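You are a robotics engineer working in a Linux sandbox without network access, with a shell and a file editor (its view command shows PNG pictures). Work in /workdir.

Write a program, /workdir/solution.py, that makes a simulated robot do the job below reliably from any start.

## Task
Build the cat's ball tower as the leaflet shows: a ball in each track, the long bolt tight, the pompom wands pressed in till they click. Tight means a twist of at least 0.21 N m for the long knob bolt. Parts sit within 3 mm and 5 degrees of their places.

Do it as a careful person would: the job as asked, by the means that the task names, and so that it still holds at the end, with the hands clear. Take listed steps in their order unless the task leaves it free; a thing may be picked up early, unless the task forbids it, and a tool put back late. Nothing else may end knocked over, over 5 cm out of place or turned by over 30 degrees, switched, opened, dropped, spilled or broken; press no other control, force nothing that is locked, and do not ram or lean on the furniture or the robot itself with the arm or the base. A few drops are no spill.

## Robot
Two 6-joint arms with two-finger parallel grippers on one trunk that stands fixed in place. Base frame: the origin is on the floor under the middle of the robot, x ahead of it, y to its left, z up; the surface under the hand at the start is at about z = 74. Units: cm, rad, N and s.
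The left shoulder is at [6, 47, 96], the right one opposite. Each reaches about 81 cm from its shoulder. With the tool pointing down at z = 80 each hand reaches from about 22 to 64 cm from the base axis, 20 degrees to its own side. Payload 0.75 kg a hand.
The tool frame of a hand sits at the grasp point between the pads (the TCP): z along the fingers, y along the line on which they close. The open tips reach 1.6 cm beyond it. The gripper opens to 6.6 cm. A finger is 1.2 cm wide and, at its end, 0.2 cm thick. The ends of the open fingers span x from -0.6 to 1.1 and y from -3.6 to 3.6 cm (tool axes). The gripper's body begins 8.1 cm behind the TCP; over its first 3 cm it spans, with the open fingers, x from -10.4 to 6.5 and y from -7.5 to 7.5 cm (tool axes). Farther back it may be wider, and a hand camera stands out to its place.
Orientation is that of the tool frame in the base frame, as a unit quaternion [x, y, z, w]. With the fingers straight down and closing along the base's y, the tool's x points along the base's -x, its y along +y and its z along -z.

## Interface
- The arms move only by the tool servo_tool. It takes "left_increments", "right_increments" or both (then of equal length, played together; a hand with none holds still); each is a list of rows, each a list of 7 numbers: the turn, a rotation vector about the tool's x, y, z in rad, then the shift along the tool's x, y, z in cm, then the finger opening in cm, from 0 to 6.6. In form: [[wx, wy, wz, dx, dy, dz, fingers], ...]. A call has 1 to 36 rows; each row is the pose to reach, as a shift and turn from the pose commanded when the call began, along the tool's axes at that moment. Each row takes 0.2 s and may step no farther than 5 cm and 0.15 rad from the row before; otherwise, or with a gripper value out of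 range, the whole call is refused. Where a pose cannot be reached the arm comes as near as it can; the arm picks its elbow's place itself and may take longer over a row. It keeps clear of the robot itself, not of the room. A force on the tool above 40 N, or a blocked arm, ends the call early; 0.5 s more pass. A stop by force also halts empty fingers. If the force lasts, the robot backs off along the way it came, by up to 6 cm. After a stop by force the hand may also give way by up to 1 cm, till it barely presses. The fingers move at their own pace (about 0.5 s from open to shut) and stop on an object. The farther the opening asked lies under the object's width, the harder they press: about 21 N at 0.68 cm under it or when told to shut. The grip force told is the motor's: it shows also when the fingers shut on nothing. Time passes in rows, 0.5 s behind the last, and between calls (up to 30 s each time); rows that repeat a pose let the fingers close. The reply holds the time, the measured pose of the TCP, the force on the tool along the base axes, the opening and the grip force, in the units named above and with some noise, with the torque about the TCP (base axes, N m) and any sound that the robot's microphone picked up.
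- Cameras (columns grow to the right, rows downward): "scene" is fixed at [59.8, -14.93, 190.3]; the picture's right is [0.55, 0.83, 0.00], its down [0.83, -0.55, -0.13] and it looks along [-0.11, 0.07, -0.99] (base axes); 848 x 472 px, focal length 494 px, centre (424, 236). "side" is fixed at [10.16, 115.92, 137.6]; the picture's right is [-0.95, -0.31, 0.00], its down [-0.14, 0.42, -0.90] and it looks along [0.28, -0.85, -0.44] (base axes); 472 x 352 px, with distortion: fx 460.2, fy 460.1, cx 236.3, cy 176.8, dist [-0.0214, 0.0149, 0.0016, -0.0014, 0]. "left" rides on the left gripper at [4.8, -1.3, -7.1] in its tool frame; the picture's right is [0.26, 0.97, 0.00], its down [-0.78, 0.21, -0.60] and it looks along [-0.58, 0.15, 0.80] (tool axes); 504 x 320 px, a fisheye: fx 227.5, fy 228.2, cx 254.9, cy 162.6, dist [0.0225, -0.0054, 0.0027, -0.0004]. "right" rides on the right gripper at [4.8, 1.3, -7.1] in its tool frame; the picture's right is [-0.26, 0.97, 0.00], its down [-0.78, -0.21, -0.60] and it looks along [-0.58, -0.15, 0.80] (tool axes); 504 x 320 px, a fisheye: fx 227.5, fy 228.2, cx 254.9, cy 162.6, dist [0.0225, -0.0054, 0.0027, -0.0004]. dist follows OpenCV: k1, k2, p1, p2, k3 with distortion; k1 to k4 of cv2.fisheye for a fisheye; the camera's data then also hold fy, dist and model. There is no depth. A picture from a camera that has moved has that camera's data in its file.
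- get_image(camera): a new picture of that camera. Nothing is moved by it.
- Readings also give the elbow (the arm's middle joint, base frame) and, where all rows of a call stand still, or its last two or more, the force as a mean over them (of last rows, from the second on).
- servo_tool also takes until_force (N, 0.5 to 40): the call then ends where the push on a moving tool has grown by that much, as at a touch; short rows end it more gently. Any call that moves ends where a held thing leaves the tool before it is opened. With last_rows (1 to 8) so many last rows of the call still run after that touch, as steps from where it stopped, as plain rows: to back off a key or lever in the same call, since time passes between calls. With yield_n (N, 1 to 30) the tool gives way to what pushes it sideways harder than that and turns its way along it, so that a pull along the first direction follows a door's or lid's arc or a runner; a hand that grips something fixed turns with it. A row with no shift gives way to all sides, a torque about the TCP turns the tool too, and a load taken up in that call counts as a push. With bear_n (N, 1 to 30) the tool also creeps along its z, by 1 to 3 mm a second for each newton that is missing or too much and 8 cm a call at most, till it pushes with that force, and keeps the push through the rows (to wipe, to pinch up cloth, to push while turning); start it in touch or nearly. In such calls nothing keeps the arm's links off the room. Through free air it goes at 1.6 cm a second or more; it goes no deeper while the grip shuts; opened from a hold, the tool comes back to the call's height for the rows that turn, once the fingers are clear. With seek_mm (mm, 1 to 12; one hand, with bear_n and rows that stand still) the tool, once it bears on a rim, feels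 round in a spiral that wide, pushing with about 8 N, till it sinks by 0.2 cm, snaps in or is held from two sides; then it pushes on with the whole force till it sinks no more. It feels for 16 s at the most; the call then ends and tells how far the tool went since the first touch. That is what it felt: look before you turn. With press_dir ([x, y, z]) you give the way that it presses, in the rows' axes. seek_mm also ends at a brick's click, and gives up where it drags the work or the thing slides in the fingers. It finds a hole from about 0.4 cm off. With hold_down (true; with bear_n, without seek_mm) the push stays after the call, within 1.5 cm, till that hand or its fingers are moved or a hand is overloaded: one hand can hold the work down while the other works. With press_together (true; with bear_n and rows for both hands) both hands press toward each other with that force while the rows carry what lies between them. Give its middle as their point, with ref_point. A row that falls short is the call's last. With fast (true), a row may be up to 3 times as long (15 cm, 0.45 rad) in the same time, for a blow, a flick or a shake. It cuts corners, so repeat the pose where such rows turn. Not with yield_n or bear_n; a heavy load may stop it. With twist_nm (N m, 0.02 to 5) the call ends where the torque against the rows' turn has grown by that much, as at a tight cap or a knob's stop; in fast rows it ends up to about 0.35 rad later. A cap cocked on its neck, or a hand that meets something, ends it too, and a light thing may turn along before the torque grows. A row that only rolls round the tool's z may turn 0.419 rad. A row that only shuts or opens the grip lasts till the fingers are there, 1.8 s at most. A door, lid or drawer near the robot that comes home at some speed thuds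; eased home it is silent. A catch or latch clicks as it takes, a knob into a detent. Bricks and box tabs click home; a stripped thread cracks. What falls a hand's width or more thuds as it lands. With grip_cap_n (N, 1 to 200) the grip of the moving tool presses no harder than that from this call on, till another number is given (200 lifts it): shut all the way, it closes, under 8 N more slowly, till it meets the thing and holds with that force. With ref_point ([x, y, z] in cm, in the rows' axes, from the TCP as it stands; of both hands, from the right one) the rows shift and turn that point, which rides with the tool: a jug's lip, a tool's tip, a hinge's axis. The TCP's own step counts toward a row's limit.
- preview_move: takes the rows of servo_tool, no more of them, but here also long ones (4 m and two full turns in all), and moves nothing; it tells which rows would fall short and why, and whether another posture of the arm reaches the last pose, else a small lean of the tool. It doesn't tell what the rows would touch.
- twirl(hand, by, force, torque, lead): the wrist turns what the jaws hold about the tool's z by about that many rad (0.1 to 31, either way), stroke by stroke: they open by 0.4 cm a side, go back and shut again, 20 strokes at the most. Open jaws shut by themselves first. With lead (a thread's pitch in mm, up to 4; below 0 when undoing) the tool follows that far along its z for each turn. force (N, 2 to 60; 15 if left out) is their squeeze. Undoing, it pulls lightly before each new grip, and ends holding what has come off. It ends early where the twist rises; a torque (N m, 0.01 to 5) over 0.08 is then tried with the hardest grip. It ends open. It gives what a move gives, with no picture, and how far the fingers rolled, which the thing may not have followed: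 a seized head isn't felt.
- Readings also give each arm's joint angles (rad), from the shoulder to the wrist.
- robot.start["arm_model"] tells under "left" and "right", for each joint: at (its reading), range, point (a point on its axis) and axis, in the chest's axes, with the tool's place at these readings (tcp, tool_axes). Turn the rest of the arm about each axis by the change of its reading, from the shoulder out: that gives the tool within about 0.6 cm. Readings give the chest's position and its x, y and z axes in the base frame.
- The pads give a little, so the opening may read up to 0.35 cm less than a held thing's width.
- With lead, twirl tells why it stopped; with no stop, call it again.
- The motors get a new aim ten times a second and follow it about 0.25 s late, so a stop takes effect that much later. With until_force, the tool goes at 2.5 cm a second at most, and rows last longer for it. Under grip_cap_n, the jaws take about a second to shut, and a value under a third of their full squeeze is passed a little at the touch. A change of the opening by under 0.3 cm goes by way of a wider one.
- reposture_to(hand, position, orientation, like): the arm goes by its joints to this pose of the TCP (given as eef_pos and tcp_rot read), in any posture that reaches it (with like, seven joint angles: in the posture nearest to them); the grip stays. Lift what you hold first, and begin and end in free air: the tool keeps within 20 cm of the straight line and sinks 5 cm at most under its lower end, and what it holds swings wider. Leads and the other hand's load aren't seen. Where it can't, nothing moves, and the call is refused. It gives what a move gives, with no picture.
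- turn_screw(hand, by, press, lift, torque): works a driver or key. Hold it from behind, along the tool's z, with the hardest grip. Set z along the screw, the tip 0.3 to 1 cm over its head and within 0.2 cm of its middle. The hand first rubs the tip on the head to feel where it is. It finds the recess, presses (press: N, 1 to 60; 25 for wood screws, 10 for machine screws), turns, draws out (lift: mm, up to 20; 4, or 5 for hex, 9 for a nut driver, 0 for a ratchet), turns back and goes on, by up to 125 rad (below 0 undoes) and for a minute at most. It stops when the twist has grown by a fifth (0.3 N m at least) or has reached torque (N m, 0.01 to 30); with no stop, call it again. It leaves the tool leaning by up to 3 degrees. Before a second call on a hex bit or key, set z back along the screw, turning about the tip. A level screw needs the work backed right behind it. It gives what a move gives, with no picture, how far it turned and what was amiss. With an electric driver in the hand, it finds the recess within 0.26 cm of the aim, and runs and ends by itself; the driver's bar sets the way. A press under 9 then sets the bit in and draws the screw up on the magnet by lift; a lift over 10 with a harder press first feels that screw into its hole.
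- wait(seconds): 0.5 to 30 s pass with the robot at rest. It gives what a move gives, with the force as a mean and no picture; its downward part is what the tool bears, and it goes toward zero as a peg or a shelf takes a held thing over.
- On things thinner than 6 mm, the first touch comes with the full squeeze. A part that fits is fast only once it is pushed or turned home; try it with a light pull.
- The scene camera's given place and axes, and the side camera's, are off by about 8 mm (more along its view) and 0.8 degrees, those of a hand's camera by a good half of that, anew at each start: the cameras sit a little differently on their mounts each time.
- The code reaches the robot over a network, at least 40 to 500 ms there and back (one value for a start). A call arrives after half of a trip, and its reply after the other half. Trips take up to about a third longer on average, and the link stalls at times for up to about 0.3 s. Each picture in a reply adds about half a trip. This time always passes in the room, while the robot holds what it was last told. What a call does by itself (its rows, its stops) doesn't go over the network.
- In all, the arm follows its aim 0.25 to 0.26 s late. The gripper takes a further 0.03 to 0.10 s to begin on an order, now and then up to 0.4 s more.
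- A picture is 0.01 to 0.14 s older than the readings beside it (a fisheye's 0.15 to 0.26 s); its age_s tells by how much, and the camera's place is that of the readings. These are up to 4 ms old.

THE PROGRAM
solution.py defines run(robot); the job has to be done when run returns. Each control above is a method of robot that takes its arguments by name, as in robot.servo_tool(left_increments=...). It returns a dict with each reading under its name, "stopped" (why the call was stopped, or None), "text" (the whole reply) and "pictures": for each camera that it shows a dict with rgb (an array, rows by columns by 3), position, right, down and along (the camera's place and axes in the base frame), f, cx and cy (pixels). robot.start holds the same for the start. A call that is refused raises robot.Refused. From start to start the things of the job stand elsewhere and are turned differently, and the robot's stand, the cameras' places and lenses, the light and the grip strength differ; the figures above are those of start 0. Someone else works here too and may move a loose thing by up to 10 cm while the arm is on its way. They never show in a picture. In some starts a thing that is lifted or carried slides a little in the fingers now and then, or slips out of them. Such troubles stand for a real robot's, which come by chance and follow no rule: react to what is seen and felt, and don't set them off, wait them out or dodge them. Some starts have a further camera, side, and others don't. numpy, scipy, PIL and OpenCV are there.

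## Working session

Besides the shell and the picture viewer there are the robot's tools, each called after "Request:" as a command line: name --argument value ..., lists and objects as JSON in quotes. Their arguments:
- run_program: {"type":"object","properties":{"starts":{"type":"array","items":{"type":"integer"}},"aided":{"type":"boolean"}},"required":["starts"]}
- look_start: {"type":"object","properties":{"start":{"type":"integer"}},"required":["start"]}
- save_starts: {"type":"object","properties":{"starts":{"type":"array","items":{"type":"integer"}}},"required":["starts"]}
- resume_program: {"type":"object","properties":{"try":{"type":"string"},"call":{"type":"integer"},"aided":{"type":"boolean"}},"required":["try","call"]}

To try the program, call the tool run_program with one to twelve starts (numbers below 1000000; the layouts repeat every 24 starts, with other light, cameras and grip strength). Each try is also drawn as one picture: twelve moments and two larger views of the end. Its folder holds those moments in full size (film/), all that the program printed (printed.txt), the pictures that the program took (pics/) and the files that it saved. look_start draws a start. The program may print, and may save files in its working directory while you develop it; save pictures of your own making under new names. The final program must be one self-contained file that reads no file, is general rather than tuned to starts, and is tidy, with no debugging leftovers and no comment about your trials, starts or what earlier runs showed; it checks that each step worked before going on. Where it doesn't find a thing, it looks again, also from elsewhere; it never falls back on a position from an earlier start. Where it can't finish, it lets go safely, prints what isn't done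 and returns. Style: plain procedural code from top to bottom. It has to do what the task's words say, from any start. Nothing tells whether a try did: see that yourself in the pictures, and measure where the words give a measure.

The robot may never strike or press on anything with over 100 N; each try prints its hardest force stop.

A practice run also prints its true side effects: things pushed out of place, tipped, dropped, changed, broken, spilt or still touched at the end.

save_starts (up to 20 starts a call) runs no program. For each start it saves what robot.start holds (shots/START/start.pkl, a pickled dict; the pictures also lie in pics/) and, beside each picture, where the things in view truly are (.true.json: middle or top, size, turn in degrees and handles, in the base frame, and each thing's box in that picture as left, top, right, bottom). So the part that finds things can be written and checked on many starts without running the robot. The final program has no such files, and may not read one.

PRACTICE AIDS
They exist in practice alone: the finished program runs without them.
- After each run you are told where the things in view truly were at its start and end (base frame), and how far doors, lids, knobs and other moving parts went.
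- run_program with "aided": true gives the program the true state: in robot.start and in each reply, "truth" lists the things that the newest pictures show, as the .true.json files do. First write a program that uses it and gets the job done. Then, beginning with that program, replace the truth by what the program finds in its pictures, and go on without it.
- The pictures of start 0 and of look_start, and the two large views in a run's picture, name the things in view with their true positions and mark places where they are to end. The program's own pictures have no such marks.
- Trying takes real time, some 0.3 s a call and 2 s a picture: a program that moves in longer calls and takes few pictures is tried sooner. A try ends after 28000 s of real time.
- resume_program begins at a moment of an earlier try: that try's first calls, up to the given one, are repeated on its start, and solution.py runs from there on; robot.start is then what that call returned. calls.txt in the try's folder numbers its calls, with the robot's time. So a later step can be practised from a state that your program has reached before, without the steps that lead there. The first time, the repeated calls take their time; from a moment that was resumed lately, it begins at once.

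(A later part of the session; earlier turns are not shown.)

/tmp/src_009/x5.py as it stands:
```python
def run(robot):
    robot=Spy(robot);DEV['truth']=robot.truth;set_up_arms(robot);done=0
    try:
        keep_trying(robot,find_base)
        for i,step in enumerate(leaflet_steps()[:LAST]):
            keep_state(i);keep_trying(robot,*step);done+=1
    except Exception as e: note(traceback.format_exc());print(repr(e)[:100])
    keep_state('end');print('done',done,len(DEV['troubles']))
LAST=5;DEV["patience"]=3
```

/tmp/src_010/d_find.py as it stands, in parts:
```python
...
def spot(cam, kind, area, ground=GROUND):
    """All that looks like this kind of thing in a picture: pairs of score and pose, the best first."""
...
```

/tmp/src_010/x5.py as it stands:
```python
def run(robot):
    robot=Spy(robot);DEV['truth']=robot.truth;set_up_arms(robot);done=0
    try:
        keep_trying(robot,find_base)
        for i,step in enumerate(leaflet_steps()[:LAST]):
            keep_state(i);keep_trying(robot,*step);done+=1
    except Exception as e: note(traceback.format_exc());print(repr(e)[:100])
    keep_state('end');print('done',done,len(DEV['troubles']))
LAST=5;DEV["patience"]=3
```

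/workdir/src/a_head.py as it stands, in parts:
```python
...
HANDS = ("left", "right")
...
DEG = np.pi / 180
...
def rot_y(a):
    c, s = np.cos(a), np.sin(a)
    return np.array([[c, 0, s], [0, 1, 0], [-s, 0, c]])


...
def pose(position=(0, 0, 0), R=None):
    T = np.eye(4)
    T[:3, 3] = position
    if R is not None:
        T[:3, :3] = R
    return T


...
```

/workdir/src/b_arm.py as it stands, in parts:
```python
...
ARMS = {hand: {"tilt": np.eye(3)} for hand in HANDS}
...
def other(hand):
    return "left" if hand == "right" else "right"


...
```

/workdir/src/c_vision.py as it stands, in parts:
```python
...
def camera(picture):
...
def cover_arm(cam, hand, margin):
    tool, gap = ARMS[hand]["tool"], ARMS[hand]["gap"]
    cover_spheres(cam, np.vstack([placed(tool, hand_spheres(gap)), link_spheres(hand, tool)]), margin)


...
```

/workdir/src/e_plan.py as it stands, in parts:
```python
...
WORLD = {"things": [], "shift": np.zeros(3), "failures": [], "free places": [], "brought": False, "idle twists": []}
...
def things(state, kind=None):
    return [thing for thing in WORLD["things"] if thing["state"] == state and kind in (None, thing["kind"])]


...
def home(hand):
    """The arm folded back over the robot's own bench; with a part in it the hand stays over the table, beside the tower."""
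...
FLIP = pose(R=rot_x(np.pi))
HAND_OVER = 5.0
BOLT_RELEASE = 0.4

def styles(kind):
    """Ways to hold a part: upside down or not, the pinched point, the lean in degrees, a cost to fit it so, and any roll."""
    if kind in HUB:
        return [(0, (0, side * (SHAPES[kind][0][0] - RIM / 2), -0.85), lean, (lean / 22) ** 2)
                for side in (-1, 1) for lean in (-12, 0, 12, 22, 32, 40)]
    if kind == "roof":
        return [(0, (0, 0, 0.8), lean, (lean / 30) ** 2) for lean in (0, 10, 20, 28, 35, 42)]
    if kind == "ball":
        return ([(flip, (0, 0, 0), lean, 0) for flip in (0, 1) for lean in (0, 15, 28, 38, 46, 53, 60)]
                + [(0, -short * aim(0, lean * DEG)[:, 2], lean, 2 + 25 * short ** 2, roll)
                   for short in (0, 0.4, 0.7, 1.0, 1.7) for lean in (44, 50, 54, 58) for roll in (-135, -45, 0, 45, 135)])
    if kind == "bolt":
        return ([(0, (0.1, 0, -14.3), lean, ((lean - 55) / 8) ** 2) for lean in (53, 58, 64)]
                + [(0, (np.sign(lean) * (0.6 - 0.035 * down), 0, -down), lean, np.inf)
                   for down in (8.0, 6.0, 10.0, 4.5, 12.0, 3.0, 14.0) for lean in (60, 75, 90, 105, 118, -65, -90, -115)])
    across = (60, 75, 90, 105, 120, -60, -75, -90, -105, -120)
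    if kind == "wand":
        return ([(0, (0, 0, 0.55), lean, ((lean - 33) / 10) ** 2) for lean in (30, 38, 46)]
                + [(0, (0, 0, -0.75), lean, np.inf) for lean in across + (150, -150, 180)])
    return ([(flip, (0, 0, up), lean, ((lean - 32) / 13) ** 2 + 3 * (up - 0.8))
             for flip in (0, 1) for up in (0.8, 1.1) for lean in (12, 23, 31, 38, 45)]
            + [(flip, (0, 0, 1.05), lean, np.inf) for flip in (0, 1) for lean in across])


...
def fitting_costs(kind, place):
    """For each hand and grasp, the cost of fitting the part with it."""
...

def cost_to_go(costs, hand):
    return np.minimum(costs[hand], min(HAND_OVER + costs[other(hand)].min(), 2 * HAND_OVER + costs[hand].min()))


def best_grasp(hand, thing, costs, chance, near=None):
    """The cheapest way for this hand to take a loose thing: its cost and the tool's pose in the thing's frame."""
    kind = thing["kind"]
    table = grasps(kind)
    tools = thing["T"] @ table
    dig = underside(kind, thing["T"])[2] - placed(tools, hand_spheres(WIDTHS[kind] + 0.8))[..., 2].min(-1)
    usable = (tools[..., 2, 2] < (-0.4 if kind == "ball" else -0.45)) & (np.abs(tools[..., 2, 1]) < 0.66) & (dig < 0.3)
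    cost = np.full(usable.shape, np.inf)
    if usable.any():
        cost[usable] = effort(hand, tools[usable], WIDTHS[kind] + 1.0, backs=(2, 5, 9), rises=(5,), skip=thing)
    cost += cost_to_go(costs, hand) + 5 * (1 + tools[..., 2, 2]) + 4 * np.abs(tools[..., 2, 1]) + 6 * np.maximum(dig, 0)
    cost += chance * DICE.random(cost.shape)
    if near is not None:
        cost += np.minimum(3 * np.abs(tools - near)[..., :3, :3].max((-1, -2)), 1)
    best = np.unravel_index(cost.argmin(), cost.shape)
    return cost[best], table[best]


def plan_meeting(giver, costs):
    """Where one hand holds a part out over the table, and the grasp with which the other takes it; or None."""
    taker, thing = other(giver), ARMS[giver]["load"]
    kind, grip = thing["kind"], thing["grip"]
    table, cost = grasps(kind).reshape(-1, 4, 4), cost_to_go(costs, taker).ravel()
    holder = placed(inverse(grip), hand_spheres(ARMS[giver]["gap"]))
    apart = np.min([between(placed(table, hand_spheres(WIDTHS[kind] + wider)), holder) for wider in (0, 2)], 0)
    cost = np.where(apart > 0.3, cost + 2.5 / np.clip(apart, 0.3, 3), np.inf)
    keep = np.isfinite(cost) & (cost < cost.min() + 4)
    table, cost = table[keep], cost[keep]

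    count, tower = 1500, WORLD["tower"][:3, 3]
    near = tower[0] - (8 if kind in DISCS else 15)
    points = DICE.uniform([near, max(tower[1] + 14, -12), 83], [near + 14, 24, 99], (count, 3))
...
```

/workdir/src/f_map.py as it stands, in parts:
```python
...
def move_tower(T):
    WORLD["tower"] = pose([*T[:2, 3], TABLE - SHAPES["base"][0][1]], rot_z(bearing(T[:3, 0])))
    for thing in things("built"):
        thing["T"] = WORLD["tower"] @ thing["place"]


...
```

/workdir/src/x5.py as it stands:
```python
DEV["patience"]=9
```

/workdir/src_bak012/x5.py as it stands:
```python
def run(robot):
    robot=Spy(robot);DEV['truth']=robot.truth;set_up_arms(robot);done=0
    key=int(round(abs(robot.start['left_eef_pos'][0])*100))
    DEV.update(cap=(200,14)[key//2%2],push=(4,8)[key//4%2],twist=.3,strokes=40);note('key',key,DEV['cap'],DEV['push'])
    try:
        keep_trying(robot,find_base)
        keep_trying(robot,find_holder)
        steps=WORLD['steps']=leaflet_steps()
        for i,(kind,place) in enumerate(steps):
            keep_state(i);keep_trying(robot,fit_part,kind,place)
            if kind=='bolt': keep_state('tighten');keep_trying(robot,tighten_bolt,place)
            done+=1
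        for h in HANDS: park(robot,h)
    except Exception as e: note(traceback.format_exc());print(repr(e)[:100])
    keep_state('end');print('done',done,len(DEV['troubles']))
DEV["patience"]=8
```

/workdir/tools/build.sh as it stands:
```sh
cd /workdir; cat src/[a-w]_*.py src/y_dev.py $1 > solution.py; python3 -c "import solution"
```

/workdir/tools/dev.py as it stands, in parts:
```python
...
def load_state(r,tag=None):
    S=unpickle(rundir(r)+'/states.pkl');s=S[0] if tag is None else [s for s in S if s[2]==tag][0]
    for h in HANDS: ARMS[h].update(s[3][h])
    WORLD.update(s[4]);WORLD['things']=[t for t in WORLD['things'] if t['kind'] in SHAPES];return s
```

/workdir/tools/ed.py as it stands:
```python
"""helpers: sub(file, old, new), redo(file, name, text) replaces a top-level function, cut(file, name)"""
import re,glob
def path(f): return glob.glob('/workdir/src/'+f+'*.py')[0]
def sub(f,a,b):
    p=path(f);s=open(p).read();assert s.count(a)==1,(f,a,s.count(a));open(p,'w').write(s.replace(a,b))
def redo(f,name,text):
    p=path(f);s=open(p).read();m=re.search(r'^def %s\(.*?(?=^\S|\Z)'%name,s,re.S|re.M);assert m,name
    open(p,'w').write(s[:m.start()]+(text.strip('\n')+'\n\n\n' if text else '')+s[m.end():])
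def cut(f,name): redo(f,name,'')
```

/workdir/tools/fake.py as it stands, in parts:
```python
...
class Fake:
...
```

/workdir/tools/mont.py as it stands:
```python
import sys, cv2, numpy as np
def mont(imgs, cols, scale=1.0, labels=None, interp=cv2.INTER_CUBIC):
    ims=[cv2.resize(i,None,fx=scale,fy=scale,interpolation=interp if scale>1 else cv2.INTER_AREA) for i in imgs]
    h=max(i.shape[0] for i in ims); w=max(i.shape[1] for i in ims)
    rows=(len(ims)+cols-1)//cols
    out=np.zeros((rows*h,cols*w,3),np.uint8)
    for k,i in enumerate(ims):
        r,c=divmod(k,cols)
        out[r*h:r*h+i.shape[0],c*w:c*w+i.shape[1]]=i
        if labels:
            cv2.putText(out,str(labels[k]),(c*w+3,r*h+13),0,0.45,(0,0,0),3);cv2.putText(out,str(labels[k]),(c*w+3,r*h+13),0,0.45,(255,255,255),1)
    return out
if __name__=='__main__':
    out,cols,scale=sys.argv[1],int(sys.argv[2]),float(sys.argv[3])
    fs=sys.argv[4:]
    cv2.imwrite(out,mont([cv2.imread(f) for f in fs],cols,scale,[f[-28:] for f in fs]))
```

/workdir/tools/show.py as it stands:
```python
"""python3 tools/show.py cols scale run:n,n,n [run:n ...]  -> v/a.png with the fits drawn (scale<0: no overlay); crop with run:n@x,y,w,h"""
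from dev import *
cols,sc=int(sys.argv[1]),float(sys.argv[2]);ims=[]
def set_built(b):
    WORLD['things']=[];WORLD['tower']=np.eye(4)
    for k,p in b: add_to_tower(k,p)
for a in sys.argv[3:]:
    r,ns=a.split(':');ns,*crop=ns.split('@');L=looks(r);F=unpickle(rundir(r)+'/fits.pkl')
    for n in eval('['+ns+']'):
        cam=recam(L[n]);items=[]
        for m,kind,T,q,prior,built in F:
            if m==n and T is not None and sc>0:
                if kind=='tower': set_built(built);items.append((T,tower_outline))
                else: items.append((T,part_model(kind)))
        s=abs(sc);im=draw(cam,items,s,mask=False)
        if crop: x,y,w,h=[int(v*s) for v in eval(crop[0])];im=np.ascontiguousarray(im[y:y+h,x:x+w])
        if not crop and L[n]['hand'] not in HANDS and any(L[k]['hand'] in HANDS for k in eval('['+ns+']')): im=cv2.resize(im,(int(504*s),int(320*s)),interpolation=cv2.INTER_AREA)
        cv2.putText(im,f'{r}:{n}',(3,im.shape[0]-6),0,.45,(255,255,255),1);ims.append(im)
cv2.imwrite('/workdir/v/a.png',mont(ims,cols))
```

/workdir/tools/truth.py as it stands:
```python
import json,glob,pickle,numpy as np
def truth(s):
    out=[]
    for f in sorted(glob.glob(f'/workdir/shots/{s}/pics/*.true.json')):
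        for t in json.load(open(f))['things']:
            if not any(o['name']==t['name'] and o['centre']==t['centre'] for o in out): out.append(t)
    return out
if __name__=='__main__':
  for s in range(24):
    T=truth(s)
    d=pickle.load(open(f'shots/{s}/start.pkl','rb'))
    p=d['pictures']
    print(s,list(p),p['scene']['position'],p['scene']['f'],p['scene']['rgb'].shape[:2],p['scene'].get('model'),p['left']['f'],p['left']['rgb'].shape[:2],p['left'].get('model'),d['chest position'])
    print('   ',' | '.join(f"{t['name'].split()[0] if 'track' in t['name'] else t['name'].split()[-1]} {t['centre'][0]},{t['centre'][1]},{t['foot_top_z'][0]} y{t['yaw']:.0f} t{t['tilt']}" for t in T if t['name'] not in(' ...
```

```bash
cd /workdir && cat > /tmp/e.py <<'E'
import sys;sys.path.insert(0,'tools')
from ed import *
redo('e','cost_to_go','''def cost_to_go(kind, costs, hand):
    """The cost of getting a part fitted from each grasp: at once, by the other hand, handed back, or put down first."""
    passed, returned = HAND_OVER + costs[other(hand)].min(), 2 * HAND_OVER + costs[hand].min()
    if kind == "wand":
        # Two hands share a wand's foot only with one high and one low on it, and it is fitted from high.
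        low = np.array([[style[1][2] < 0] for style in styles(kind)])
        passed, returned = np.where(low, passed, np.inf), np.where(low, np.inf, returned)
    return np.minimum(costs[hand], np.minimum(np.minimum(passed, returned), PUT_DOWN + min(map(np.min, costs.values()))))
''')
sub('e','HAND_OVER = 5.0\n','HAND_OVER, PUT_DOWN = 5.0, 20.0\n')
sub('e','cost += cost_to_go(costs, hand)','cost += cost_to_go(kind, costs, hand)')
sub('e','cost_to_go(costs, taker).ravel()\n','cost_to_go(kind, costs, taker).ravel()\n    cost[cost >= PUT_DOWN + min(map(np.min, costs.values()))] = np.inf\n')
sub('e','''[(0, (0, 0, -0.75), lean, np.inf) for lean in across + (150, -150, 180)])''','''[(0, (0, 0, -0.75), lean, np.inf) for lean in across + (150, -150, 180)]
                + [(0, (0, 0, 0.7), lean, np.inf) for lean in across])''')
E
python3 /tmp/e.py; cat > tools/t.py <<'E'
from dev import *
from fake import Fake
load_state('/tmp/fake/1',16);built=things('built');steps=WORLD['steps']
for n in range(24):
    for h in HANDS: ARMS[h]['tilt']=np.eye(3)
    d=pickle.load(open(f'/workdir/shots/{n}/start.pkl','rb'));f=Fake(n);b=f.b
    cam=camera(d['pictures']['scene'])
    for h in HANDS: cover_arm(cam,h,.5)
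    k=sum(sc>.6 for sc,T in spot(cam,'wand',np.array([b[0]-25,b[0]+18.5,b[1]-62,b[1]+58]))[:3])
    W=[dict(t,state='loose',score=0) for t in f.things if t['kind']=='wand'][:k]
    WORLD.update(things=built+W+[dict(f.things[-1],state='fixed'),{'kind':'leaflet','state':'fixed','T':pose(b*[1,1,0]+[19,2,74], rot_y(-75 * DEG)) @ pose([8, 0, 0])}],middle=b,failures=[]);move_tower(pose(b,WORLD['tower'][:3,:3]))
    for h in HANDS: ARMS[h].update(tool=home(h))
    cs=[fitting_costs('wand',steps[i][1]) for i in (16,17,18)];c=cs[0]
    print(n,b[:2],[[round(float(c[h].min()),1) for h in HANDS] for c in cs],' | '.join('%d,%d %s '%(*t['T'][:2,3],'LY' if t['T'][2,2]<.5 else '')+str([round(float(best_grasp(h,t,c,0)[0])) if best_grasp(h,t,c,0)[0]<999 else '-' for h in HANDS]) for t in W))
E
cd tools; OMP_NUM_THREADS=1 python3 t.py
```

```text
0 [52.5 -6. ] [[1.5, 1.1], [inf, 0.8], [1.0, 0.8]] 40,-57  ['-', 3] | 53,-23  ['-', 3] | 39,-45  ['-', 3]
1 [52.5 -1. ] [[0.9, 3.0], [4.5, 0.8], [0.8, 0.8]] 40,-53  ['-', 6] | 33,-37  ['-', 6] | 54,-22  ['-', 5]
2 [ 48.3 -15.6] [[inf, 0.8], [inf, 0.8], [inf, 0.8]] 48,-37  ['-', 2] | 39,-47  ['-', 2] | 54,-31  ['-', 20]
3 [ 52.5 -21. ] [[inf, 0.9], [inf, 0.8], [inf, 0.8]] 57,-47  ['-', 2]
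4 [ 46.3 -26.7] [[inf, 0.9], [inf, 0.8], [inf, 0.9]] 54,-76 LY ['-', 11] | 56,-50 LY ['-', 8] | 26,-24 LY ['-', 13]
5 [ 50. -11.] [[2.4, 0.8], [inf, 0.8], [2.5, 0.8]] 32,-60  ['-', 2] | 51,-31  ['-', 2] | 58,5  [5, '-']
6 [ 52.1 -20.5] [[inf, 0.9], [inf, 0.8], [inf, 0.8]] 47,-71  ['-', 2] | 46,-56  ['-', 2] | 32,-61  ['-', 3]
7 [52.5 -1. ] [[0.9, 3.0], [4.5, 0.8], [0.8, 0.8]] 45,-55  ['-', 7] | 51,-22  ['-', 5] | 42,-50  ['-', 6]
8 [ 52.5 -11. ] [[6.4, 0.8], [inf, 0.8], [2.7, 0.8]] 44,-60  ['-', 2] | 37,-58  ['-', 2] | 55,-29  ['-', 2]
9 [ 52.5 -21. ] [[inf, 0.9], [inf, 0.8], [inf, 0.8]] 32,-74  ['-', 2] | 33,-23  ['-', 2] | 50,-76  ['-', 2]
10 [ 47.5 -26. ] [[inf, 0.9], [inf, 0.8], [inf, 0.9]] 53,-76  ['-', 2] | 38,-70  ['-', 2] | 45,-45  ['-', 2]
11 [ 52.5 -26. ] [[inf, 0.9], [inf, 0.8], [inf, 0.8]] 45,-80  ['-', 2] | 57,-48  ['-', 2] | 45,-62  ['-', 2]
12 [ 52.5 -11. ] [[6.4, 0.8], [inf, 0.8], [2.7, 0.8]] 36,-61  ['-', 2] | 32,-55  ['-', 3] | 44,3  [9, 2]
13 [ 46.7 -26.2] [[inf, 0.9], [inf, 0.8], [inf, 0.9]] 35,-72  ['-', 2] | 27,-37  ['-', 3] | 51,-28  ['-', 36]
14 [ 52.5 -11. ] [[6.4, 0.8], [inf, 0.8], [2.7, 0.8]] 43,-55  ['-', 2] | 31,-49  ['-', 3] | 45,-46  ['-', 2]
15 [ 47.5 -16. ] [[inf, 0.8], [inf, 0.8], [inf, 0.8]] 33,-65  ['-', 2] | 47,-39  ['-', 2] | 33,-53  ['-', 3]
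16 [ 57.5 -16. ] [[inf, 0.9], [inf, 0.8], [inf, 0.8]] 45,-50  ['-', 2] | 38,-49  ['-', 2] | 61,-69  ['-', 2]
17 [ 47.5 -21. ] [[inf, 0.9], [inf, 0.8], [inf, 0.9]] 29,-70  ['-', 2] | 26,-54  ['-', 3] | 47,-39  ['-', 2]
18 [ 52.5 -26. ] [[inf, 0.9], [inf, 0.8], [inf, 0.8]] 35,-80  ['-', 2] | 50,-48  ['-', 2] | 55,-43  ['-', 4]
19 [47.5 -6. ] [[0.8, 0.8], [6.2, 0.8], [0.8, 0.8]] 49,-27  ['-', 2] | 41,-57  ['-', 2] | 41,-7  [35, 36]
20 [52.5 -1. ] [[0.9, 3.0], [4.5, 0.8], [0.8, 0.8]] 44,-52  ['-', 6] | 51,-54  ['-', 6] | 31,-35  ['-', 7]
21 [ 52.5 -16. ] [[inf, 0.9], [inf, 0.8], [inf, 0.8]] 39,-69  ['-', 2] | 58,-63  ['-', 2] | 31,-40  ['-', 3]
22 [ 52.5 -21. ] [[inf, 0.9], [inf, 0.8], [inf, 0.8]] 33,-30  ['-', 2] | 35,-4  [22, 2]
23 [ 47.5 -16. ] [[inf, 0.8], [inf, 0.8], [inf, 0.8]] 49,-64  ['-', 2] | 28,-62  ['-', 3] | 30,-15  [23, 3]
```

```bash
cd /workdir && sh tools/build.sh src/x5.py && OMP_NUM_THREADS=1 timeout 550 python3 tools/fake.py 4; grep -A8 TROUBLE /tmp/fake/4/log.txt | grep -E "TROUBLE|File|Error" | cut -c1-170
```

```text
Not done, as no post is to be seen. Still to be fitted: 1 x roof, 1 x ball, 3 x wand, 1 x bolt, 1 x post.
12 10
4 sim 986s pics 209 calls 394 cpu 161s
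[437 682s] TROUBLE the post is not where it was seen 
[443 695s] TROUBLE the post is not where it was seen 
[449 708s] TROUBLE the post is not where it was seen 
[455 721s] TROUBLE the post is not where it was seen 
[460 733s] TROUBLE the post is not where it was seen 
[490 785s] TROUBLE no post is to be seen 
[518 834s] TROUBLE no post is to be seen 
[546 883s] TROUBLE no post is to be seen 
[574 932s] TROUBLE no post is to be seen 
[602 981s] TROUBLE no post is to be seen 
```

```bash
cd /workdir && awk '/STATE 12/{p=1} p' /tmp/fake/4/log.txt | head -24 | cut -c1-170; n=$(awk '/STATE 12/{p=1} p&&/look/{print $4}' /tmp/fake/4/log.txt | head -2 | tr '\n' ','); python3 tools/show.py 2 1 /tmp/fake/4:$n
```

```text
[433 672s] STATE 12
[435 677s] look 130 scene
[435 677s]   fit tower q 0.78 [ 46.   -26.89  77.61] axis [-0.01  0.01  1.  ] 
[435 677s] survey {'base': [], 'wide': [], 'narrow': [], 'roof': [94], 'ball': [91], 'wand': [93, 92, 71], 'bolt': [77], 'post': [85]} 0
[435 677s] pick post right [ 26.16 -25.17  75.28] 12.25 lean 75.0 z 1.05 lying
[437 682s] look 131 right
[437 682s]   fit post q 0.37 [ 25.96 -24.51  75.92] axis [ 0.7  -0.72  0.01] [ 0.05 -0.09  0.64 -0.58 -0.58 -3.75]
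[437 682s]   fit post q 0.37 [ 25.96 -24.51  75.92] axis [ 0.7  -0.72  0.01] [-0.2   0.66  0.64 -0.58 -0.58 -3.75]
[437 682s]   fit post q 0.53 [ 26.81 -25.41  78.06] axis [-0.    0.07  1.  ] [-0.05  0.09  0.45 -4.17  0.07 -0.  ]
[437 682s]   fit post q 0.19 [ 27.24 -25.96  76.04] axis [ 0.6 -0.8  0. ] [-0.21  0.21  0.57 -0.1  -0.08  0.33]
[437 682s] TROUBLE the post is not where it was seen 
[441 690s] look 132 scene
[441 690s]   fit tower q 0.78 [ 46.   -26.89  77.61] axis [-0.01  0.01  1.  ] 
[441 690s] survey {'base': [], 'wide': [], 'narrow': [], 'roof': [94], 'ball': [91], 'wand': [93, 92, 71], 'bolt': [77], 'post': [85]} 0
[441 690s] pick post right [ 26.16 -25.17  75.28] 19.42 lean 75.0 z -1.05 lying
[443 695s] look 133 right
[443 695s]   fit post q 0.4 [ 26.16 -24.56  76.57] axis [ 0.73 -0.68 -0.03] [ 0.51 -0.4   1.29  1.07  1.18 -0.76]
[443 695s]   fit post q 0.4 [ 26.16 -24.56  76.57] axis [ 0.73 -0.68 -0.03] [ 0.01  0.6   1.29  1.07  1.18 -0.76]
[443 695s]   fit post q 0.55 [ 26.82 -24.98  77.74] axis [-0.07  0.18  0.98] [  0.5   -0.56   0.57 -10.49  -4.14   0.13]
[443 695s] TROUBLE the post is not where it was seen 
[447 703s] look 134 scene
[447 703s]   fit tower q 0.78 [ 46.   -26.89  77.61] axis [-0.01  0.01  1.  ] 
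[447 703s] survey {'base': [], 'wide': [], 'narrow': [], 'roof': [94], 'ball': [91], 'wand': [93, 92, 71], 'bolt': [77], 'post': [85]} 0
[447 703s] pick post right [ 26.16 -25.17  75.28] 25.3 lean 75.0 z 1.05 lying
```

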